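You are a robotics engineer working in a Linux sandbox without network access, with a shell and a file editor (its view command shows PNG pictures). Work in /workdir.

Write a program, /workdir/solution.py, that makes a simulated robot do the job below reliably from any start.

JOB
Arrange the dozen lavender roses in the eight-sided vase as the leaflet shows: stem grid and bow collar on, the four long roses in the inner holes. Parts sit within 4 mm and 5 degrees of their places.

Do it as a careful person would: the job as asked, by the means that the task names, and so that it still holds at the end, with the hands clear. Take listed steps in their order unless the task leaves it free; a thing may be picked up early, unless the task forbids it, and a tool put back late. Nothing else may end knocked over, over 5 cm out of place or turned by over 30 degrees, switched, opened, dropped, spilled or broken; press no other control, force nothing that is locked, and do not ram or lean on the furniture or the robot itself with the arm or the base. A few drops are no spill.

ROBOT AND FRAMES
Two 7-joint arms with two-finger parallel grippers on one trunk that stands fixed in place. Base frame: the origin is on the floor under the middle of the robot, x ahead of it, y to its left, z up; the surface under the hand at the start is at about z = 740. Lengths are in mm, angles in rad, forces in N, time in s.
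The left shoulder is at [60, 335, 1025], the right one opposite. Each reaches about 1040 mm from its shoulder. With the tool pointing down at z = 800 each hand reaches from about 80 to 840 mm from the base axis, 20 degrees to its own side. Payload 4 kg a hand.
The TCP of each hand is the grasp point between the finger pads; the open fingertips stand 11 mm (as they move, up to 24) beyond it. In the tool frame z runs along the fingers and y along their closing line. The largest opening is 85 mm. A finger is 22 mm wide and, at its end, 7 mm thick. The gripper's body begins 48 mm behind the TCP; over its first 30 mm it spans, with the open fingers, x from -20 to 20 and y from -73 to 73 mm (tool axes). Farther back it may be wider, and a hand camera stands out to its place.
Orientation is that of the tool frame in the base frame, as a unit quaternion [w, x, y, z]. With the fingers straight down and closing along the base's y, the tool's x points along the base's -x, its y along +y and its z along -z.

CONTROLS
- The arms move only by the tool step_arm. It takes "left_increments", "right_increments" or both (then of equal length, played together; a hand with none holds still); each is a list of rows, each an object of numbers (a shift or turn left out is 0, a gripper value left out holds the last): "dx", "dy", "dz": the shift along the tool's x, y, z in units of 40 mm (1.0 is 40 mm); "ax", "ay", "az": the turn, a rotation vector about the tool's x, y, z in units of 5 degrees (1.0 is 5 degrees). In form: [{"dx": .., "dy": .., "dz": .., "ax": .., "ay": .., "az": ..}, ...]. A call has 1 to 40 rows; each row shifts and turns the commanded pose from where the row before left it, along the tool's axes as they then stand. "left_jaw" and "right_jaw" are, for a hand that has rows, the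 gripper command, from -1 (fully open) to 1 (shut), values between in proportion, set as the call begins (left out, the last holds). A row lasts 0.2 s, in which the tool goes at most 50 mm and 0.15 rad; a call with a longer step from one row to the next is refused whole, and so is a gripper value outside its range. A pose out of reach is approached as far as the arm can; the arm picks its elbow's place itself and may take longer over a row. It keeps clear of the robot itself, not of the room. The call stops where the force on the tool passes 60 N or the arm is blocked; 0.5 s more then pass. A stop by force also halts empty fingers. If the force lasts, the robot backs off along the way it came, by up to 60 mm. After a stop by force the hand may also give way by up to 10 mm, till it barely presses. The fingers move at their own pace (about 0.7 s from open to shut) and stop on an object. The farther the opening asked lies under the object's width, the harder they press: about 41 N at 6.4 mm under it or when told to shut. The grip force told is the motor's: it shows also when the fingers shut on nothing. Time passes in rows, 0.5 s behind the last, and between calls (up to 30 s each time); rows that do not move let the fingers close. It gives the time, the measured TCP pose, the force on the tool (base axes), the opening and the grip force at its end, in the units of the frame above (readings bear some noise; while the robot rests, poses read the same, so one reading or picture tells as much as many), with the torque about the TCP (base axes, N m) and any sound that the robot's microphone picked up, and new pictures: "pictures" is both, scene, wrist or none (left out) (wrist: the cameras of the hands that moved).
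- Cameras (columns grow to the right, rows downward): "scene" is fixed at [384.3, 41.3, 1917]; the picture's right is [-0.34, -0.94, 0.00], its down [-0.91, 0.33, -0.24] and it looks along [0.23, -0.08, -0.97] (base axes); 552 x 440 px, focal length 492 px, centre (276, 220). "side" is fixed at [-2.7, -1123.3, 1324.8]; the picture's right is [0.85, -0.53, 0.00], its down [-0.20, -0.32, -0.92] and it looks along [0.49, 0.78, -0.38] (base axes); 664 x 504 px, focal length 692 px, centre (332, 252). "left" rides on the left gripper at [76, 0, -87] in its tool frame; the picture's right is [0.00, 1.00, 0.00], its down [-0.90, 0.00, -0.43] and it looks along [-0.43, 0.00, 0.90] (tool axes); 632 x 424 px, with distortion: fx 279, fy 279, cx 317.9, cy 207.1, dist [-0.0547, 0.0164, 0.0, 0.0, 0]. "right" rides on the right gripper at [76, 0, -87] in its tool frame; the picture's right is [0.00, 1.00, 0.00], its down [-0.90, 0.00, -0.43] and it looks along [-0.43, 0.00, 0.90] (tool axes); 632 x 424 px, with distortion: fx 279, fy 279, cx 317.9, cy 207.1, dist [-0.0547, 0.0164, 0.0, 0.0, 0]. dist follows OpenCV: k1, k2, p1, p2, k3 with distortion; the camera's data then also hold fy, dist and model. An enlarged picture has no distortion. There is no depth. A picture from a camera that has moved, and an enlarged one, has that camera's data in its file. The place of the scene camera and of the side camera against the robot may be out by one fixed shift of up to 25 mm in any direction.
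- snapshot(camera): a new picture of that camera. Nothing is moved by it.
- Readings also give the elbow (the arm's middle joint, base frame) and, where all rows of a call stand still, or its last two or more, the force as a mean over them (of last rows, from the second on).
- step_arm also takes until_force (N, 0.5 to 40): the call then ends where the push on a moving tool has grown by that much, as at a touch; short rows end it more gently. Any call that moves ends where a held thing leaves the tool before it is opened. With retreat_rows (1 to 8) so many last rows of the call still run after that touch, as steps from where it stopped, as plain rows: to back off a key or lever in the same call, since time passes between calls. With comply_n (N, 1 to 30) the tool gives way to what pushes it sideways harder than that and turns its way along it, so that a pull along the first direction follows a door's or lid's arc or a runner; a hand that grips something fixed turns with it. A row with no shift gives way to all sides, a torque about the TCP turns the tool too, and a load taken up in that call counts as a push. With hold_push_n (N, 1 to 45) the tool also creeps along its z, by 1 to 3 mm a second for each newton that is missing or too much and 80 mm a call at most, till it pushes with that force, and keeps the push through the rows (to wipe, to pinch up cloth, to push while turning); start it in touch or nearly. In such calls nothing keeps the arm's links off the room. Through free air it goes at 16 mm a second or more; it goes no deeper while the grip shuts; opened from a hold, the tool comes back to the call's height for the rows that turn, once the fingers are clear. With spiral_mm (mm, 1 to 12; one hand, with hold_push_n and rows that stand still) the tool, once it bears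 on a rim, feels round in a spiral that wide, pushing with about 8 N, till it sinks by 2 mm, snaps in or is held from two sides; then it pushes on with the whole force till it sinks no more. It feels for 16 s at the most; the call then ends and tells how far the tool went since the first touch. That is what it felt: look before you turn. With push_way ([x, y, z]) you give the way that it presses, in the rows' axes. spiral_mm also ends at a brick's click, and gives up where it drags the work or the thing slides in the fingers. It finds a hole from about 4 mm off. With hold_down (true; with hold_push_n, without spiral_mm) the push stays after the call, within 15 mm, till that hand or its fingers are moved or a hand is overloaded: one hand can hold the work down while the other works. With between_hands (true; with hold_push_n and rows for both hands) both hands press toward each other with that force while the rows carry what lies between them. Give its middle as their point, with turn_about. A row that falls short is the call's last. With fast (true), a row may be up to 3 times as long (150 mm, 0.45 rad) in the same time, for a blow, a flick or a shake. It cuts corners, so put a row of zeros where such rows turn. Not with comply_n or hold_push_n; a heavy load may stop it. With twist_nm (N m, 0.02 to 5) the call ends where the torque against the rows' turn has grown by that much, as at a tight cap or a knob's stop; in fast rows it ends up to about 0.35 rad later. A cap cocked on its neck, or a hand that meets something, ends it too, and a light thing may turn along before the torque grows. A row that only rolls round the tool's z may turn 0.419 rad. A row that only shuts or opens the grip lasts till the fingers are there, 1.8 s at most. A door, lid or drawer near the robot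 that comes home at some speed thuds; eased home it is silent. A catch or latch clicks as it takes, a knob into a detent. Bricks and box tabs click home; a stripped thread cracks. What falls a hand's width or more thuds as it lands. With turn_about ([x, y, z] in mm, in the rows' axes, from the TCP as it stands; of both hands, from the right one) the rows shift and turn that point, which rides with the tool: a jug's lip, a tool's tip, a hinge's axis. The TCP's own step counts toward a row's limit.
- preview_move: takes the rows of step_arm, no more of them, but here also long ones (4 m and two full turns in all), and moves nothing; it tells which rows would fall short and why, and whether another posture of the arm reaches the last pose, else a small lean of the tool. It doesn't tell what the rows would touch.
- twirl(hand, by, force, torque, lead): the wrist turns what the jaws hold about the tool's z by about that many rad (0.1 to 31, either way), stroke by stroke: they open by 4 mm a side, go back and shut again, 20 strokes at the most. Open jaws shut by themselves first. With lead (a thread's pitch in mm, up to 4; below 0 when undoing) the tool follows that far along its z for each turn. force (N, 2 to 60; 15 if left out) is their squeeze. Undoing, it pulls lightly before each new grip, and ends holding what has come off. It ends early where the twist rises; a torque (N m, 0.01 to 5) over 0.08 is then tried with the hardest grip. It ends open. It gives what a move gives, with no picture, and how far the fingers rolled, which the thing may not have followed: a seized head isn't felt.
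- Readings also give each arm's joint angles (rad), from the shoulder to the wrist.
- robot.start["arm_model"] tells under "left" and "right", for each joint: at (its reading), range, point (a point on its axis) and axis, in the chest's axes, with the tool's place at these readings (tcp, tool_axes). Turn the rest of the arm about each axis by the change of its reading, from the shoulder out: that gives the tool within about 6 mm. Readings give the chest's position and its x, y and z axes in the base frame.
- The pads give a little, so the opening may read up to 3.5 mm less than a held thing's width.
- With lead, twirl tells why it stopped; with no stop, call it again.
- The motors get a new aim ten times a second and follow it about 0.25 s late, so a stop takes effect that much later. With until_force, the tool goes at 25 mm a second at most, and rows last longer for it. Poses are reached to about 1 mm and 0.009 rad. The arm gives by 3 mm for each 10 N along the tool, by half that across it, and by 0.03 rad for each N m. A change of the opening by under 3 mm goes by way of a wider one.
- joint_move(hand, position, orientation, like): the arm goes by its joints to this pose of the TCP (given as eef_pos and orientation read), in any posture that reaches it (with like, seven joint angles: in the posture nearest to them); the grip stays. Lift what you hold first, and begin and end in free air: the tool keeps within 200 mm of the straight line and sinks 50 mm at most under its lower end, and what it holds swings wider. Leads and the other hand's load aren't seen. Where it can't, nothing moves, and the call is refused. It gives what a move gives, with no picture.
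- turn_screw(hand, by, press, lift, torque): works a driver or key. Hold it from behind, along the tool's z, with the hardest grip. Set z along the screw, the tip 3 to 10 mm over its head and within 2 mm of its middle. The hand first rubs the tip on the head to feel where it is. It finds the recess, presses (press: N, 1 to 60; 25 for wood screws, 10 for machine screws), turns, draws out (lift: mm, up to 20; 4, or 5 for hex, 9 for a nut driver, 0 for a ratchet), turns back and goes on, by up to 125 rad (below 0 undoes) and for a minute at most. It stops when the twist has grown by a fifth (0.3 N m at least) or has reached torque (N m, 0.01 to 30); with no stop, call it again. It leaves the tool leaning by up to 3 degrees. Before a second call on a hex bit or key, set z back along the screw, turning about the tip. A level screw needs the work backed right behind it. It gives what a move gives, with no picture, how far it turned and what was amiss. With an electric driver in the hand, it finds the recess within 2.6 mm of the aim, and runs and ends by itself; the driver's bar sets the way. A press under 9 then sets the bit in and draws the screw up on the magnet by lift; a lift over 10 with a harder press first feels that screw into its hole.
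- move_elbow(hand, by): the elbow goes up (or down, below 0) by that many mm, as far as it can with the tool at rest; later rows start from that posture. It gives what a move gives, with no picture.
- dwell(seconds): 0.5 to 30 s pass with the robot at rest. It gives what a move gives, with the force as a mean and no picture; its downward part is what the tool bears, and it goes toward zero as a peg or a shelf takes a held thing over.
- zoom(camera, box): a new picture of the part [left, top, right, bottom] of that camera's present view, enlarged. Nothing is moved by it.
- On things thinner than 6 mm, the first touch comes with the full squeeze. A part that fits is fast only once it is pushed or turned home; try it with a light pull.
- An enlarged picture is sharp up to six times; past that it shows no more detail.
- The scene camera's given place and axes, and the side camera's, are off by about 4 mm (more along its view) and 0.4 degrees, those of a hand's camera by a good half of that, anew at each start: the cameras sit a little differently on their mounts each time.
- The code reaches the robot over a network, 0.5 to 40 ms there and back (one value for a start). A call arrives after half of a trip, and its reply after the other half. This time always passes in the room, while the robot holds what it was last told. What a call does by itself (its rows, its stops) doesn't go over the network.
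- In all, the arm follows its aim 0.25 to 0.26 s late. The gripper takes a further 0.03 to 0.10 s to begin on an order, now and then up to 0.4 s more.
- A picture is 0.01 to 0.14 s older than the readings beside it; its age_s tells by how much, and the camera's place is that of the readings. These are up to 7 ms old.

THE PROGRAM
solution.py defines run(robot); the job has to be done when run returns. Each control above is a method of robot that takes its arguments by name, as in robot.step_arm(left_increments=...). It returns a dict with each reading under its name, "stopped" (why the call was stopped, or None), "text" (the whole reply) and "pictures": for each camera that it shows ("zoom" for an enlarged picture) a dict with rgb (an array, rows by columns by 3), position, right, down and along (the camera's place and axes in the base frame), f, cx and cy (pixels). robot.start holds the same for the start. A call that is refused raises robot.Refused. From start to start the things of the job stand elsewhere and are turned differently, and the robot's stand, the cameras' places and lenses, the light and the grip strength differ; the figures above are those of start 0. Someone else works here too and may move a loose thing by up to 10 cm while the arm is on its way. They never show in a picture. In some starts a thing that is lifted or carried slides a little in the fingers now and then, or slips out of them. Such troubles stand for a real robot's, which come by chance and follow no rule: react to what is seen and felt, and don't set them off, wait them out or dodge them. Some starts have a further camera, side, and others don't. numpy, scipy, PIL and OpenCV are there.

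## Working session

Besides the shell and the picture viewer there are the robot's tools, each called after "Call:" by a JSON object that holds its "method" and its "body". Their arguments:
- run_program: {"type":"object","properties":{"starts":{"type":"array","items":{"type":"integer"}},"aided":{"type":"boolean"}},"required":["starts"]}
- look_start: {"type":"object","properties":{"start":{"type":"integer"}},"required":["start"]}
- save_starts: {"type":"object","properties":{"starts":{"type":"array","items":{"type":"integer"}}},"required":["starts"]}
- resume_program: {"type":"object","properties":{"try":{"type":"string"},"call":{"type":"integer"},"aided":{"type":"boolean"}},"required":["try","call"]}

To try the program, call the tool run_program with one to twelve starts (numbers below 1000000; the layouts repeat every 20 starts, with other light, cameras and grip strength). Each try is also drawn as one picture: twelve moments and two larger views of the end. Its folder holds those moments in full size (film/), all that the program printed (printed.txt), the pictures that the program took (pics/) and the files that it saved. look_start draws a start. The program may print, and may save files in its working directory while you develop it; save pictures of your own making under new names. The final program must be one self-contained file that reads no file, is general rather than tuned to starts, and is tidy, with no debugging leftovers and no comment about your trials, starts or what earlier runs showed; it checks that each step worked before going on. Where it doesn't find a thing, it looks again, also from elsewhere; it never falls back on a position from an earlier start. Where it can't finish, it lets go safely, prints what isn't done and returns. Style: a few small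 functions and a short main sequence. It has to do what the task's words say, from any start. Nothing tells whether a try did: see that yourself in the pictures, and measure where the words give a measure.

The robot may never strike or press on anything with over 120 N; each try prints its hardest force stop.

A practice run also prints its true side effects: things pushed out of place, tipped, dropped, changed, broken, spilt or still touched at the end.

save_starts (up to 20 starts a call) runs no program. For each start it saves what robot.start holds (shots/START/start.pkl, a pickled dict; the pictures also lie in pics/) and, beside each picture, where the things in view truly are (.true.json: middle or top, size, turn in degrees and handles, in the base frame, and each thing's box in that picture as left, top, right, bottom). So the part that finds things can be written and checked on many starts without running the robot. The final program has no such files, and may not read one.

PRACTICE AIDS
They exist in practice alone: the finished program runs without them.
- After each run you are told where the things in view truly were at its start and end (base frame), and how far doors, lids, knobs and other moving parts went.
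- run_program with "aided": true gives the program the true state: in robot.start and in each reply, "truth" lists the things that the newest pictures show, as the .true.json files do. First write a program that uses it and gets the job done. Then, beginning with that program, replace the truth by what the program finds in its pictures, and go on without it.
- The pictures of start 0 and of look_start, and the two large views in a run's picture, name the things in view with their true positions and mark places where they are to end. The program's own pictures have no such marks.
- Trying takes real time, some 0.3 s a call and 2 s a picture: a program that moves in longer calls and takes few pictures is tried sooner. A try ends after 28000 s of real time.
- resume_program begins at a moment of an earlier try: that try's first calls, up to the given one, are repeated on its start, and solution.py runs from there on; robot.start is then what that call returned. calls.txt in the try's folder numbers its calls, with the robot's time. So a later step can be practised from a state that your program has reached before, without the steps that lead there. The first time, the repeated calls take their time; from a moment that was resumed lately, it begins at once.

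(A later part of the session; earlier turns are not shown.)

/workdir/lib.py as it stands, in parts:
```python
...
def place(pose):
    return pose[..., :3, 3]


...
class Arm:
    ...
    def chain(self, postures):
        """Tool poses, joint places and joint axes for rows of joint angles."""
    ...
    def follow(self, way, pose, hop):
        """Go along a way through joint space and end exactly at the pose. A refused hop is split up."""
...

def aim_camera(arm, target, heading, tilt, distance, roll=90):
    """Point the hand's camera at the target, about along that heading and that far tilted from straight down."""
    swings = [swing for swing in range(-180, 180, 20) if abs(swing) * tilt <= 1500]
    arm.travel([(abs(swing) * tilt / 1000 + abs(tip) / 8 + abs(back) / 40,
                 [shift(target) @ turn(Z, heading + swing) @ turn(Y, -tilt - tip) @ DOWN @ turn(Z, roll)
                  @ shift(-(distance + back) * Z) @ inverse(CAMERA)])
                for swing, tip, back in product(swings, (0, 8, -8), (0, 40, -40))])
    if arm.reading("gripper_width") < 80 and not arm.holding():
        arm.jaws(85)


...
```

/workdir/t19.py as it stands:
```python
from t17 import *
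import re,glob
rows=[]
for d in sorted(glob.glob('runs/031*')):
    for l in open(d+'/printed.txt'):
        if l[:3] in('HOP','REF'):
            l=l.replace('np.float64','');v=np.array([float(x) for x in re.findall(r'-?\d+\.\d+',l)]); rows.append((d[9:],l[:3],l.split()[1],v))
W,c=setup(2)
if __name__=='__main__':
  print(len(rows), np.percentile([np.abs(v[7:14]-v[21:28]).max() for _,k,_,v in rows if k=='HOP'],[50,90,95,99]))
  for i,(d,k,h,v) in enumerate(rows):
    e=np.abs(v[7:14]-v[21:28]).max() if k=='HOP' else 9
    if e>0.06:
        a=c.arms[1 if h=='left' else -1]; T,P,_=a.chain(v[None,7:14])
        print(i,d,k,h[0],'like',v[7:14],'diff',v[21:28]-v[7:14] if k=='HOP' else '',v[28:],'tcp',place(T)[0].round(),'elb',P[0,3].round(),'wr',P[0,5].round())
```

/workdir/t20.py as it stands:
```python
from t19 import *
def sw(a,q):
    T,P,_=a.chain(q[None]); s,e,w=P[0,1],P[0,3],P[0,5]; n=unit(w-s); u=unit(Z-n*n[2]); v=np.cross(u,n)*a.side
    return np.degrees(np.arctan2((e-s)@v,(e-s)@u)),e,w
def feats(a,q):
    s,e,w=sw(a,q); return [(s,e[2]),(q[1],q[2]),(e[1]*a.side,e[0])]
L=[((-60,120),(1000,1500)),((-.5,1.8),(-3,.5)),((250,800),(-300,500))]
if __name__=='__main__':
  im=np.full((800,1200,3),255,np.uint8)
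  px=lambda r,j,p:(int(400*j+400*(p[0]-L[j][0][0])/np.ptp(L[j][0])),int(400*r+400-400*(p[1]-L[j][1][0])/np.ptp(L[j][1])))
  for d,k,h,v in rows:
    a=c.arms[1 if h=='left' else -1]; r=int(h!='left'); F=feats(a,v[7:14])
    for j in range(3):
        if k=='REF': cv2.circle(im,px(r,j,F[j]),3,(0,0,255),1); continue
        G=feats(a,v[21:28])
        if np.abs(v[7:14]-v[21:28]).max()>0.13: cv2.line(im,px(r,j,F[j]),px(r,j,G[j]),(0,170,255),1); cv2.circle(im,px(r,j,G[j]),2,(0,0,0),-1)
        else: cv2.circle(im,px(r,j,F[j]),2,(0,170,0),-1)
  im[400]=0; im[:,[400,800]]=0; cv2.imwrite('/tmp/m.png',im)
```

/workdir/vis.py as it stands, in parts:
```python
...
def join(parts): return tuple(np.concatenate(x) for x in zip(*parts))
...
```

```bash
cd /workdir && cat mock.py; cat > t24.py <<'E'
from t20 import *
import pickle
def go(a):
    H=[]
    def hook(W,c):
        J=W.joint_move
        def jm(**k):
            arm=c.arms[1 if k['hand']=='left' else -1]; q=np.array(k['like'])
            st=[f.name for f in traceback.extract_stack()]; i=st.index('travel'); who=st[i-1] if st[i-1]!='aim_camera' else 'cam:'+st[i-2]
            H.append((who,sw(arm,q)[0],q[1],q[2])); return J(**k)
        W.joint_move=jm
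    return dry(a,hook),H
from multiprocessing import Pool
H=[]
with Pool(maxtasksperchild=1) as p:
    for r,h in p.imap(go,[(1,0),(4,0),(5,0),(12,1)]): print(r); H+=h
for w in dict.fromkeys(h[0] for h in H):
    S=np.array([h[1:] for h in H if h[0]==w]); print(w.ljust(20),len(S),'swivel',np.percentile(S[:,0],[50,90,100]).round(),'q2',np.percentile(S[:,1],[50,90,100]),'risky',((S[:,0]>75)&(S[:,1]>.65)).sum(),((S[:,0]>75)&(S[:,1]>1.05)|(S[:,0]>100)).sum())
E
python3 t24.py
```

```text
import pickle,numpy as np
from kin import *
class Mock:
    class Refused(Exception): pass
    def __init__(s,n):
        s.start=pickle.load(open(f'shots/{n}/start.pkl','rb'));s.start['truth']=[]
        s.K={h:Kin(s.start,h) for h in('left','right')};s.st=dict(s.start)
    def set(s,h,q):
        p,R,_,_=s.K[h].fk(q);s.st=dict(s.st)
        s.st[h+'_eef_pos']=p[0];s.st[h+'_orientation']=Rot.from_matrix(R[0]).as_quat(scalar_first=True);s.st[h+'_joint angles']=q[0]
    def joint_move(s,hand,position,orientation,like):
        q=np.array([like])
        s.st['time']=round(s.st['time']+np.abs(q[0]-s.st[hand+'_joint angles']).max()*3+.6,1);s.set(hand,q);return s.st
    def step_arm(s,**k):
        for h in s.K:
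            for r in k.get(h+'_increments',[]):
                q=np.array(s.st[h+'_joint angles']);p,R,_,_=s.K[h].fk(q)
                v=np.array([r.get(a,0) for a in('dx','dy','dz','ax','ay','az')])
                P=np.eye(4);P[:3,3]=p[0]+R[0]@v[:3]*40;P[:3,:3]=R[0]@Rot.from_rotvec(np.radians(v[3:]*5)).as_matrix();q,ok=s.cell.arms[1 if h=='left' else -1].solve(P,q[None]);s.set(h,q);s.st['time']=round(s.st['time']+.2,1)
        return s.st
    def snapshot(s,**k): return s.st
    zoom=snapshot
1/0 [441. 143.] t=733.3 cpu=89 6:right arm falls short@plant_rose>insert_rose x1 | 15:ng rose stood askew@g x1
4/0 [550.  90.] t=712.9 cpu=85 15:ng rose stood askew@g x1
5/0 [450.  40.] t=708.4 cpu=87 15:ng rose stood askew@g x1
12/1 [450. -10.] t=737.7 cpu=76 1:left arm finds no clear wa@fit_grid>set_down x1 | 15:ng rose stood askew@g x1
5/0 [450.  40.] t=708.4 cpu=87 15:ng rose stood askew@g x1
12/1 [450. -10.] t=737.7 cpu=76 1:left arm finds no clear wa@fit_grid>set_down x1 | 15:ng rose stood askew@g x1
park                 45 swivel [17. 52. 54.] q2 [0.3  0.58 0.59] risky 0 0
cam:measure_part     63 swivel [31. 43. 48.] q2 [0.52 0.98 1.15] risky 0 0
cam:calibrate        76 swivel [41. 60. 94.] q2 [0.68 0.9  1.41] risky 4 4
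pick_part            15 swivel [27. 34. 37.] q2 [0.87 1.06 1.22] risky 0 0
cam:set_down         9 swivel [ 87. 122. 123.] q2 [0.89 1.24 1.25] risky 6 2
set_down             55 swivel [14. 42. 79.] q2 [0.5  0.81 1.13] risky 1 0
cam:seek_rose        74 swivel [30. 56. 95.] q2 [0.57 0.94 1.28] risky 3 2
cam:stand_watch      76 swivel [ 30.  76. 125.] q2 [0.41 0.93 1.31] risky 8 6
seek_rose            97 swivel [19. 46. 71.] q2 [0.69 0.91 1.15] risky 0 0
insert_rose          169 swivel [ 55.  77. 149.] q2 [0.86 1.08 1.55] risky 23 13
cam:dress_roses      37 swivel [ 63.  86. 101.] q2 [0.48 0.86 1.07] risky 4 1
straighten_rose      20 swivel [75. 86. 87.] q2 [0.8  0.97 1.  ] risky 10 0
```

```bash
cd /workdir && cat > t25.py <<'E'
from t20 import *
import collections
a=c.arms[-1]; G=collections.defaultdict(list)
for d,k,h,v in rows:
    if h=='right' and k=='HOP' and v[8]>.75:
        G[tuple((place(a.chain(v[None,7:14])[0])[0]/4).round())].append((d[5:],v))
for key,L in G.items():
    if len(L)>5:
        print(np.array(key)*4)
        print('   ',*sorted('%s:%.2f>%.2f(from %.2f)'%(d,v[8],v[22],v[1]) for d,v in L))
E
python3 t25.py
```

```text
[ 496. -152. 1312.]
    13:0.91>0.81(from 0.81) 13:0.91>0.81(from 1.42) 13:0.92>0.81(from 0.59) 13:0.94>0.81(from 0.62) 2:0.91>0.81(from 0.86) 2:0.91>0.81(from 0.98) 2:0.91>0.81(from 1.02) 2:0.92>0.80(from 0.85) 2:0.97>0.81(from 0.43) 5:0.91>0.81(from 0.53) 5:0.93>0.81(from 0.74) 5:0.93>0.81(from 0.75) 5:0.97>0.81(from 0.44)
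[ 500. -152. 1312.]
    13:0.94>0.80(from 0.39) 13:0.96>0.81(from 0.60) 2:0.92>0.81(from 0.56) 2:0.96>0.81(from 0.56) 5:0.93>0.81(from 0.61) 5:0.93>0.81(from 1.12) 5:0.94>0.81(from 1.00) 5:0.95>0.81(from 0.57) 5:0.96>0.81(from 0.45) 7:0.92>0.81(from 0.80) 7:0.93>0.80(from 0.53) 7:0.93>0.81(from 0.50) 7:0.93>0.83(from 0.59) 7:0.94>0.81(from 0.51) 7:0.95>0.81(from 0.58) 7:0.96>0.81(from 0.57) 7:0.96>0.81(from 0.58) 7:0.96>0.81(from 0.58) 7:0.96>0.81(from 0.59)
[ 512. -152. 1300.]
    13:1.02>1.02(from 0.90) 13:1.06>0.92(from 0.58) 13:1.06>0.92(from 0.58) 2:1.02>1.01(from 0.61) 2:1.03>1.02(from 1.02) 2:1.04>0.96(from 0.65) 2:1.06>0.92(from 0.43) 5:1.02>1.01(from 0.56) 5:1.05>0.92(from 0.65) 5:1.06>0.92(from 0.81) 5:1.06>0.92(from 0.81)
[ 484. -156. 1312.]
    13:0.81>0.81(from 0.58) 13:0.84>0.72(from 0.35) 13:0.89>0.72(from 0.55) 13:0.89>0.72(from 0.57) 2:0.89>0.71(from 0.70) 2:0.91>0.72(from 0.58) 5:0.84>0.72(from 1.17) 5:0.91>0.72(from 0.58)
[ 512. -148. 1312.]
    13:1.04>0.89(from 0.59) 13:1.05>0.84(from 0.76) 13:1.05>1.04(from 0.81) 13:1.08>1.07(from 0.82) 2:1.04>1.02(from 1.25) 2:1.05>1.03(from 0.75) 2:1.05>1.03(from 0.83) 5:1.04>1.03(from 0.85) 5:1.05>1.04(from 0.83) 7:1.03>1.02(from 0.70) 7:1.03>1.03(from 0.44) 7:1.04>1.04(from 0.55) 7:1.04>1.04(from 1.01) 7:1.05>1.03(from 0.83) 7:1.05>1.04(from 0.80) 7:1.05>1.04(from 0.80)
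[ 484. -160. 1300.]
    13:0.94>0.78(from 0.95) 13:0.98>0.74(from 0.58) 13:1.01>0.74(from 0.73) 2:0.96>0.74(from 0.63) 2:0.99>0.74(from 0.57) 5:0.92>0.75(from 1.00) 5:0.95>0.74(from 0.60)
[ 500. -156. 1300.]
    2:0.99>0.84(from 0.40) 2:1.01>0.83(from 0.58) 2:1.01>0.83(from 0.59) 2:1.01>0.84(from 0.60) 5:0.95>0.84(from 0.54) 5:1.02>0.84(from 0.59) 7:0.95>0.84(from 0.72) 7:0.99>0.83(from 0.39) 7:1.00>0.84(from 0.56) 7:1.03>0.84(from 0.58)
```

```bash
cd /workdir && cat > t26.py <<'E'
from t20 import *
a=c.arms[-1]; O=[]
for i,(d,k,h,v) in enumerate(rows):
    if h=='right':
        s=sw(a,v[7:14])[0]; hop=np.abs(v[:7]-v[7:14]).max()
        if s>70 and v[8]>.7: O.append((hop,9 if k=='REF' else np.abs(v[7:14]-v[21:28]).max(),i))
O=np.array(O)
for lo,hi in ((0,.1),(.1,.15),(.15,.25),(.25,.4),(.4,.6),(.6,9)):
    m=(O[:,0]>=lo)&(O[:,0]<hi); e=O[m,1]; print(lo,hi,m.sum(),'ok',(e<.13).sum(),'mild',((e>=.13)&(e<.6)).sum(),'wild',((e>=.6)&(e<9)).sum(),'ref',(e==9).sum())
for hop,e,i in O:
    if 3<e<9:
        for j in (int(i)-1,int(i)):
            d,k,h,v=rows[j]; print(j,k,v[:7],v[7:14],v[21:28])
E
python3 t26.py | tr -s ' '
```

```text
0 0.1 12 ok 12 mild 0 wild 0 ref 0
0.1 0.15 36 ok 34 mild 2 wild 0 ref 0
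0.15 0.25 8 ok 3 mild 4 wild 1 ref 0
0.25 0.4 45 ok 10 mild 17 wild 6 ref 12
0.4 0.6 61 ok 27 mild 27 wild 5 ref 2
0.6 9 246 ok 77 mild 82 wild 64 ref 23
445 HOP [-0.74 0.84 -1.32 1.08 -0.55 1.56 1.37] [-0.61 1.07 -1.66 1.02 -0.45 1.69 1.43] [-0.61 0.98 -1.46 1.03 -0.61 1.75 1.54]
446 HOP [-0.61 0.98 -1.46 1.03 -0.61 1.75 1.54] [-0.48 1.31 -1.99 0.96 -0.35 1.81 1.5 ] [ 2.55 -1.12 1.57 1.02 -0.71 1.96 1.74]
608 HOP [-0.7 0.81 -1.33 0.99 -0.47 1.61 1.28] [-0.97 1.03 -1.61 0.92 -0.59 1.65 1.05] [-0.93 0.82 -1.06 0.92 -1.04 1.86 1.24]
609 HOP [-0.93 0.82 -1.06 0.92 -1.04 1.86 1.24] [-1.25 1.25 -1.88 0.85 -0.71 1.7 0.82] [ 1.83 -0.98 1.95 0.9 -1.34 2.02 1. ]
651 HOP [-0.43 0.88 -2.17 1.48 -0.1 1.42 1.38] [-0.47 1.05 -2.17 1.36 -0.46 1.45 1.25] [-0.65 0.72 -1.7 1.36 -0.92 1.78 1.61]
652 HOP [-0.65 0.72 -1.7 1.36 -0.92 1.78 1.61] [-0.52 1.23 -2.16 1.25 -0.82 1.48 1.12] [-0.65 0.92 -1.64 1.24 1.84 -1.88 -1.83]
804 REF [-0.7 0.81 -1.33 0.99 -0.47 1.61 1.28] [-0.86 1.32 -2.01 1.09 -0.56 1.92 1.69] []
805 HOP [-0.7 0.81 -1.33 0.99 -0.47 1.61 1.28] [-0.78 1.06 -1.67 1.04 -0.52 1.76 1.49] [-0.76 0.87 -1.24 1.04 2.29 -1.94 -1.45]
837 HOP [-0.9 0.99 -1.36 1.09 -0.87 1.93 1.82] [-0.85 1.31 -1.99 1.09 -0.47 1.8 1.59] [-0.91 1.14 -1.63 1.09 -0.74 1.95 1.8 ]
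838 HOP [-0.91 1.14 -1.63 1.09 -0.74 1.95 1.8 ] [-0.86 1.32 -2.01 1.09 -0.56 1.92 1.69] [ 2.17 -1.19 1.38 1.15 2.38 -2.04 -1.3 ]
```

```bash
cd /workdir
cat > t27.py <<'E'
import re,glob,sys
for d in sorted(sum([glob.glob(f'runs/{r}*') for r in sys.argv[1:]],[])):
    cur={};F=None;o=[];step=0;lastF=''
    for l in open(d+'/printed.txt'):
        if l.startswith('====='): step=int(l.split()[3])
        m=re.search(r'glide touch (\w+).*F \[(.*?)\]',l)
        if m: lastF=m[1][0]+m[2].split()[2]
        if 'DEV' in l:
            new=eval(l[l.index('{'):l.rindex('}')+1]); new.pop('g',None)
            if '_jaw' in l and lastF:
                ch=[(abs(v[0]-cur[h][0]),h) for h,v in new.items() if h in cur]
                if ch and (step<7 or step==15): h=max(ch)[1]; o.append(f"{'i' if step<7 else 'd'}{h} {cur[h][0]:.0f},{cur[h][1]:.0f}>{new[h][0]:.0f},{new[h][1]:.0f} {lastF}")
            cur.update(new)
        if 'straighten_rose' in l: lastF=''
    print(d[5:],' | '.join(o),'END',cur)
E
python3 t27.py 029_start1 029_start8 030_start21 030_start3 030_start4
```

```text
029_start10 i1 -2,4>1,4 T0.5 | i0 -5,1>-3,1 T-1. | i3 1,0>2,1 T0.7 | i2 0,1>2,-0 T0.3 END {1: (3.3, 4.5, 4), 0: (-1.9, 1.3, 3), 3: (2.6, 1.0, 4), 2: (1.7, 0.6, 4)}
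029_start11 i0 0,-0>1,-1 T0.2 | i1 0,-3>2,-2 T0.6 | i3 -0,0>2,1 T0. END {0: (2.0, 2.1, 4), 1: (4.5, -3.5, 5), 3: (0.9, 0.2, 4), 2: (1.4, -4.3, 4)}
029_start8 i1 -3,-0>3,-1 T0.6 | i0 2,-2>2,-1 T-0.2 | i3 2,2>4,1 T0.5 | i2 -2,2>-0,2 T0.7 END {1: (2.8, -2.2, 5), 0: (2.4, -1.2, 4), 3: (4.4, 1.8, 4), 2: (0.9, 2.5, 4)}
030_start21 i0 -2,2>1,2 T0.9 | i3 1,-2>2,-2 T0.3 | i2 0,0>2,-1 T-0.4 | d2 2,-1>6,-0 F1.5 | d3 -1,-2>2,-2 F1.4 | d2 6,-0>6,-2 F0.3 | d3 3,-2>1,-3 F-0.3 | d3 -1,-1>4,-2 F1.6 | d2 1,-1>4,-1 F0.9 | d3 -1,-1>3,-2 F2.4 | d3 -1,0>4,-1 F3.3 | d3 4,-1>3,-2 F-0.5 | d3 -0,-0>4,-1 F2.9 | d3 4,-1>3,-2 F0.4 | d3 0,-1>2,-2 T1.5 END {0: (1.9, 2.9, 4), 1: (2.4, 0.7, 3), 3: (2.2, -2.1, 5), 2: (3.0, -1.5, 4)}
030_start3 i1 -0,3>1,2 T1.4 | i0 -1,-2>2,-2 T-0.1 | i3 -2,1>1,2 T0.5 | i2 -0,2>3,1 T0.8 | d0 1,-3>1,-2 F0.9 | d0 -2,-2>4,-2 F1.2 | d1 -2,1>3,2 F1.2 | d2 2,-5>1,-5 F0.4 | d2 1,2>2,2 F-0.8 | d0 4,-2>3,-1 F-0.4 | d0 -0,-0>2,-0 T2.5 | d1 1,2>2,3 T2.7 | d0 -1,-0>3,0 T1. | d1 -1,1>2,1 F1.8 | d0 -1,-0>1,-1 T0.9 | d1 2,1>2,2 F-0.7 | d1 -0,2>1,2 T3.1 END {1: (1.3, 1.5, 4), 0: (1.1, -0.7, 4), 3: (3.4, -0.8, 4), 2: (2.2, 1.9, 4)}
030_start4 i1 -1,2>-0,2 T1. | i0 -2,0>-0,-0 T0.2 | i3 1,-1>1,-1 T0.8 | i2 -0,3>1,2 T0.3 | d1 -0,3>0,4 F-0.5 END {1: (-0.6, 0.8, 3), 0: (-0.2, -0.1, 4), 3: (3.0, 0.1, 4), 2: (1.4, 3.8, 4)}
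```

```bash
cd /workdir && ls && wc -l src/* && cat build.sh && cat src/a_*.py src/b_*.py
```

```text
bak022
bak028
brief.sh
build.sh
dbg.py
dev_end.py
dv.py
e1.py
ed.py
exp1.py
exp2.py
exp3.py
exp4.py
kin.py
lib.py
lib0.py
log.sh
mock.py
mont.py
picof.py
pics
runs
shots
show_truth.py
sim.py
solution.py
src
start0
t1.py
t10.py
t11.py
t12.py
t13.py
t14.py
t15.py
t16.py
t17.py
t18.py
t19.py
t2.py
t20.py
t21.py
t22.py
t23.py
t24.py
t25.py
t26.py
t27.py
t3.py
t4.py
t5.py
t6.py
t7.py
t8.py
t9.py
track_hook.txt
vis.py
why.py
   99 src/a_head.py
  259 src/b_arm.py
  167 src/c_vision.py
  115 src/d_roses.py
  498 src/e_job.py
  119 src/z_dev.py
 1257 total
#!/bin/bash
# ./build.sh [dev [stop_step [state.pkl]]]
cd /workdir; cat src/[a-y]_*.py > solution.py; cp solution.py lib.py
if [ "$1" = dev ]; then
  echo "_STOP = ${2:-99}; _RESUME = '$([ -n "$3" ] && base64 -w0 $3)'" >> solution.py
  cat src/z_dev.py >> solution.py
fi
python3 -c "import solution"
"""Arrange a dozen roses in the eight-sided vase: stem grid, bow collar, long roses, short roses.

Lengths are in mm. Angles are in degrees, joint angles and rotation vectors in rad.
A pose is a 4 x 4 matrix in the base frame.
"""
from contextlib import suppress
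from dataclasses import dataclass, replace
from itertools import chain, product

import cv2
import numpy as np
from scipy.optimize import least_squares
from scipy.spatial.transform import Rotation

inverse = np.linalg.inv
X, Y, Z = np.eye(3)
TABLE = 740.0
FINGERTIP = 24.0                # beyond the TCP, with the jaws nearly shut
STEM_RADIUS = 3.4
LONG, SHORT = 699.0, 499.0


class Setback(Exception):
    """A step did not work out."""


# ---------------------------------------------------------------- geometry

def shift(offset):
    pose = np.eye(4)
    pose[:3, 3] = offset
    return pose


def turn(axis, degrees=np.degrees(1)):
    pose = np.eye(4)
    pose[:3, :3] = Rotation.from_rotvec(np.multiply(axis, np.radians(degrees))).as_matrix()
    return pose


def nudge(six):
    """The pose given by a shift and a rotation vector."""
    return shift(six[:3]) @ turn(six[3:])


def frame(origin, x, z):
    """The pose at origin with this x axis, and its z axis as near to z as can be."""
    pose = shift(origin)
    y = unit(np.cross(z, x))
    pose[:3, :3] = np.c_[unit(x), y, np.cross(unit(x), y)]
    return pose


def place(pose):
    return pose[..., :3, 3]


def carry(pose, points):
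    return np.asarray(points) @ pose[:3, :3].T + place(pose)


def unit(vectors):
    return vectors / np.maximum(norm(vectors)[..., None], 1e-9)


def norm(vectors):
    return np.linalg.norm(vectors, axis=-1)


def bearing(vector):
    return np.degrees(np.arctan2(vector[1], vector[0]))


def lean(pose):
    return np.degrees(np.arccos(np.clip(pose[2, 2], -1, 1)))


def wrap(angle, period=360):
    return (angle + period / 2) % period - period / 2


def above(pose, height):
    return shift(height * Z) @ pose


def behind(pose, distance):
    return pose @ shift(-distance * Z)


def nearest_turn(pose, period, axis, heading):
    """The pose turned by whole periods so that one of its axes comes nearest to a heading."""
    return pose @ turn(Z, period * round(wrap(heading - bearing(pose[:3, :3] @ axis)) / period))


def close_to(pose, other, distance, degrees):
    angle = np.degrees(Rotation.from_matrix((inverse(pose) @ other)[:3, :3]).magnitude())
    return norm(place(pose) - place(other)) < distance and angle < degrees


# ---------------------------------------------------------------- arms

DOWN = turn(Y, 180)
CAMERA = shift([76, 0, -87]) @ turn(Y, -25.5) @ turn(Z, 90)
# Balls (x, y, z, radius) in the tool frame that cover wrist, cameras and the shut gripper, fingers last.
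HAND = np.array([[0, 0, -250, 50], [0, 0, -195, 48], [0, 0, -145, 48], [55, 25, -160, 30], [55, -25, -160, 30],
                 [0, 0, -100, 44], [80, 0, -95, 32], [0, 48, -66, 20], [0, -48, -66, 20], [0, 32, -46, 18],
                 [0, -32, -46, 18], [0, 18, -24, 18], [0, -18, -24, 18], [0, 0, 5, 15]], float)
OPEN_FINGERS = np.array([[0, y, z, 18] for y in (58, -58) for z in (-5, -45, -85)], float)
LINKS = 12                      # so many balls cover upper arm and forearm
EASY = np.array([-0.6, 0.8, -1.0, 1.5, 0, 1.2, 1.4])     # elbow up and out, wrist mid-range


def gaps_to_posts(balls, posts):
    """The least distance from balls (..., n, 4) to each upright cylinder (x, y, radius, bottom, top)."""
    x, y, z, radius = np.moveaxis(balls.astype(np.float32), -1, 0)[..., None]
    px, py, girth, bottom, top = posts.astype(np.float32).T
    out, over = np.hypot(x - px, y - py) - girth, np.maximum(bottom - z, z - top)
    gap = np.hypot(np.maximum(out, 0), np.maximum(over, 0)) + np.minimum(np.maximum(out, over), 0)
    return (gap - radius).min(-2)


def posts_around(balls):
    x, y, z, radius = balls.T
    return np.c_[x, y, radius, z - radius, z + radius]


def carry_balls(pose, balls):
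    return np.c_[carry(pose, balls[:, :3]), balls[:, 3]]


class Arm:
    """One arm: its readings, its kinematics and moves that keep clear of the room."""

    def __init__(self, cell, name):
        self.cell, self.name, self.side = cell, name, 1 if name == "left" else -1
        model, axes = cell.state["arm_model"][name], np.array(cell.state["chest axes"])
        chest = np.array(cell.state["chest position"])
        self.zero = np.array(model["at"])
        self.low, self.high = np.array(model["range"]).T + [[0.1], [-0.1]]
        self.points, self.axes = model["point"] @ axes + chest, unit(model["axis"] @ axes)
        tool = model["tool_axes"] @ axes
        self.tool = frame(model["tcp"] @ axes + chest, tool[0], tool[2])
        self.lens = View(cell.state["pictures"][name])
        self.bias, self.mount = np.zeros(3), np.eye(4)      # corrections to its readings and its camera
        self.aim = self.pose                                # as last commanded
        self.source = []                                    # the poses over and at the last grasp
        self.held, self.load = None, OPEN_FINGERS           # the held thing's pose and balls in the tool frame
        self.random = np.random.default_rng(0)

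    def reading(self, what):
        return np.array(self.cell.state[f"{self.name}_{what}"], float)

    @property
    def pose(self):
        spin = Rotation.from_quat(np.roll(self.reading("orientation"), -1))
        return shift(self.reading("eef_pos") + self.bias) @ turn(spin.as_rotvec())

    @property
    def other(self):
        return self.cell.arms[-self.side]

    def hold(self, pose, balls):
        """Note how a thing, covered by these balls, sits in the hand."""
        self.held, self.load = pose, carry_balls(pose, balls)

    def holding(self):
        if self.reading("gripper_width") < 1.5:
            self.held, self.load = None, OPEN_FINGERS
        return self.held is not None

    def look(self, point=None, radius=120):
        """A new picture from this hand's camera; with a point, enlarged to that radius around it."""
        if point is None:
            picture = self.cell.robot.snapshot(camera=self.name)["pictures"][self.name]
        else:
            self.lens.pose = self.pose @ CAMERA
            corner = self.lens.pose[:3, :3] @ [1.5 * radius, radius, 0]
            box = np.clip(self.lens.pixels([point - corner, point + corner]), 0, self.lens.logs.shape[1::-1])
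            picture = self.cell.robot.zoom(camera=self.name, box=box.astype(int).ravel().tolist())["pictures"]["zoom"]
        return View(picture, self.bias, self.mount, self.lens.tint)

    def chain(self, postures):
        """Tool poses, joint places and joint axes for rows of joint angles."""
        moved = np.tile(np.eye(4), (len(postures), 1, 1))
        points, axes = [], []
        for point, axis, angle in zip(self.points, self.axes, (postures - self.zero).T):
            points.append(moved[:, :3, :3] @ point + place(moved))
            axes.append(moved[:, :3, :3] @ axis)
            moved[:, :3, :3] = moved[:, :3, :3] @ Rotation.from_rotvec(np.outer(angle, axis)).as_matrix()
            moved[:, :3, 3] = points[-1] - moved[:, :3, :3] @ point
        return moved @ self.tool, np.stack(points, 1), np.stack(axes, 1)

    def solve(self, pose, postures):
        """Draw each posture to the pose; also tell which ones got there."""
        for _ in range(25):
            tool, points, axes = self.chain(postures)
            twist = Rotation.from_matrix(pose[..., :3, :3] @ tool[:, :3, :3].transpose(0, 2, 1))
            miss = np.c_[(place(pose) - place(tool)) / 300, twist.as_rotvec()]
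            slope = np.concatenate([np.cross(axes, place(tool)[:, None] - points) / 300, axes], 2)
            damped = slope.transpose(0, 2, 1) @ slope + 0.003 * np.eye(6)
            step = (slope @ np.linalg.solve(damped, miss[..., None]))[..., 0]
            step /= np.maximum(1, 2 * np.abs(step).max(1))[:, None]
            postures = np.clip(postures + step, self.low, self.high)
        return postures, np.abs(miss).max(1) < 0.005

    def balls(self, postures):
        """Balls that cover upper arm, forearm, hand and load."""
        tool, points, _ = self.chain(postures)
        upper = np.linspace(points[:, 1], points[:, 3], 7, axis=1)
        fore = np.linspace(points[:, 3], points[:, 5], 6, axis=1)[:, 1:]
        held = np.r_[HAND, self.load]
        hand = held[:, :3] @ tool[:, :3, :3].transpose(0, 2, 1) + place(tool)[:, None]
        radii = np.tile(np.r_[[58] * 7, [52] * 5, held[:, 3]], (len(postures), 1))
        return np.dstack([np.concatenate([upper, fore, hand], 1), radii])

    def posts(self):
        return posts_around(self.balls(self.reading("joint angles")[None])[0])

    def gaps(self, postures, posts):
        """How far each posture keeps from each post and, lastly, the load from the arm's own links."""
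        balls = self.balls(postures)
        links, load = balls[:, :LINKS, None], balls[:, None, LINKS + len(HAND):]
        own = norm(links[..., :3] - load[..., :3]) - links[..., 3] - load[..., 3]
        return np.c_[gaps_to_posts(balls[:, 2:], posts), own.min((1, 2), initial=999)]

    def postures_for(self, poses, posts):
        """Postures at the first pose that lead on through the others, with their costs."""
        now = self.reading("joint angles")
        seeds = np.r_[[now], np.clip(self.random.normal(EASY, 1, (100, 7)), self.low, self.high)]
        first, good = self.solve(poses[0], seeds)
        first = last = first[good & (first[:, 1] > 0) & (first[:, 5] > 0)]
        if not len(first):
            return []
        cost = 0.3 * norm(first - now) + 0.4 * norm(first - EASY)
        least_room = 8 if self.cell.setbacks < 4 else -8        # balls and posts are generous
        for pose in poses:
            postures, good = self.solve(pose, last)
            if pose is poses[0]:
                room = self.gaps(postures, posts).min(1)
            else:       # from here on, fingers and load are meant to meet the work
                room = gaps_to_posts(self.balls(postures)[:, 2:LINKS + len(HAND) - 3], posts).min(1)
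            slack = np.minimum(postures - self.low, self.high - postures).min(1)
            slack = np.minimum(slack, postures[:, 5])
            cost += np.maximum(0, 50 - room) / 25 + 6 * np.maximum(0, 0.25 - slack)
            cost[~good | (room < least_room) | (np.abs(postures - last).max(1) > 1.0)] = np.inf
            last = postures
        return [(cost[i], first[i]) for i in np.argsort(cost)[:3] if np.isfinite(cost[i])]

    def detours(self, ends, stops):
        """Ways between two postures over some stops near the straight line of the tool, shortest first."""
        start, goal = self.chain(ends)[0]
        twist = Rotation.from_matrix((inverse(start) @ goal)[:3, :3]).as_rotvec()
        shares = np.sort(np.c_[np.tile([0, 1], (300, 1)), self.random.random((300, stops))])
        ways = ends[0] + shares[..., None] * (ends[1] - ends[0])
        spread = self.random.uniform(0.1, 1, (len(ways), 1))
        for stop in range(1, stops + 1):
            offsets = spread * self.random.normal([0, 0, 150, 0, 0, 0], [130] * 3 + [0.5] * 3, (len(ways), 6))
            poses = [shift(share * (place(goal) - place(start)) + offset[:3]) @ start @ turn(share * twist + offset[3:])
                     for share, offset in zip(shares[:200, stop], offsets)]
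            ways[:, stop] += spread * self.random.normal(0, 0.5, (len(ways), 7))
            ways[:200, stop] = self.solve(np.array(poses), ways[:200, stop])[0]
        ways = np.clip(ways, self.low, self.high)
        fine = np.concatenate([np.linspace(ways[:, i], ways[:, i + 1], 5) for i in range(stops + 1)])
        balls = self.balls(fine.reshape(-1, 7)).reshape(*fine.shape[:2], -1, 4)
        return ways[np.argsort(norm(np.diff(balls, axis=0)).max(2).sum(0))]

    def route(self, goal, posts):
        """A short clear way through joint space to the goal, or None."""
        ends = np.array([self.reading("joint angles"), goal])
        gaps_at_ends = self.gaps(ends, posts)

        def clear(a, b, step):
            postures = np.linspace(a, b, 2 + int(np.abs(a - b).max() / step))
            allowed = gaps_at_ends - 4 + 35 * np.abs(postures[:, None] - ends).max(2)[..., None]
            return (self.gaps(postures, posts) > np.minimum(allowed.min(1), 35)).all()

        for stops in (0, 1, 2, 3):
            for way in self.detours(ends, stops) if stops else [ends]:
                if all(clear(a, b, step) for step in (0.3, 0.03) for a, b in zip(way, way[1:])):
                    return way
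        return None

    def follow(self, way, pose, hop):
        """Go along a way through joint space and end exactly at the pose. A refused hop is split up."""
        stops = np.concatenate([np.linspace(a, b, 2 + int(np.abs(a - b).max() / hop))[1:]
                                for a, b in zip(way, way[1:])])
        for posture, aim in zip(stops, [*self.chain(stops)[0][:-1], pose]):
            orientation = np.roll(Rotation.from_matrix(aim[:3, :3]).as_quat(), 1)
            try:
                self.cell.state = self.cell.robot.joint_move(hand=self.name, position=(place(aim) - self.bias).tolist(),
                                                             orientation=orientation.tolist(), like=posture.tolist())
            except self.cell.robot.Refused:
                if hop < 0.1:
                    raise
                self.follow([self.reading("joint angles"), posture], aim, hop / 3)
            self.aim = self.pose if self.cell.state["stopped"] else aim
            if self.cell.state["stopped"]:
                raise Setback(self.cell.state["stopped"])

    def travel(self, choices):
        """Go to the best of the choices, each (cost, poses to pass in turn). Gives the poses chosen."""
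        posts = np.r_[self.cell.posts(), self.other.posts()]
        whims = min(self.cell.setbacks, 3) * self.random.random(len(choices))       # a new attempt goes another way
        choices, ranked = [(price + whim, poses) for (price, poses), whim in zip(choices, whims)], []
        for price, poses in sorted(choices, key=lambda choice: choice[0]):
            if len(ranked) > 5 and price > ranked[0][0]:
                break
            ranked += [(price + cost, posture, poses) for cost, posture in self.postures_for(poses, posts)]
            ranked.sort(key=lambda entry: entry[0])
        for _, posture, poses in ranked[:8]:
            way = self.route(posture, np.r_[posts, [[0, 0, 3000, 0, TABLE + 60]]])
            if way is not None:
                self.follow(way, poses[0], 0.7 if self.holding() else 1.1)
                return poses
        raise Setback(f"the {self.name} arm finds no clear way")

    def step(self, rows, **options):
        self.cell.state = self.cell.robot.step_arm(**{f"{self.name}_increments": rows}, **options)

    def glide(self, pose, speed=100, touch=None):
        """Go straight to the pose. With touch (N), stop at that push and tell whether it came."""
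        offset = place(pose) - place(self.aim)
        twist = Rotation.from_matrix((inverse(self.aim) @ pose)[:3, :3]).as_rotvec()
        count = int(np.clip(np.ceil(max(5 * norm(offset) / speed, norm(twist) / 0.08)), 1, 40))
        rows = []
        for i in range(count):
            axes = (self.aim @ turn(twist * i / count))[:3, :3]
            row = np.r_[offset @ axes / 40, np.degrees(twist) / 5] / count
            rows.append(dict(zip(("dx", "dy", "dz", "ax", "ay", "az"), row.tolist())))
        self.step(rows, **({"until_force": touch} if touch else {}))
        stopped = self.cell.state["stopped"]
        short = norm(place(self.pose) - place(pose)) > 8
        self.aim = self.pose if stopped or short else pose
        if stopped and "as was asked" in stopped:
            return True
        if stopped or short:
            raise Setback(stopped or f"the {self.name} arm falls short")
        return False

    def feed(self, poses, touch):
        """Take the held thing through these poses, making up for each miss. Tells whether it touched on the way."""
        mend = np.zeros(3)
        for pose in poses:
            if self.glide(shift(mend) @ pose @ inverse(self.held), 25, touch):
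                return True
            mend += 0.6 * (place(pose) - place(self.pose @ self.held))
        return False

    def jaws(self, width):
        """Set the opening; gives the opening reached."""
        self.step([{}], **{f"{self.name}_jaw": 1 - 2 * width / 85})
        return self.reading("gripper_width")

    def release(self, width):
        self.jaws(width)
        self.held, self.load = None, OPEN_FINGERS
```

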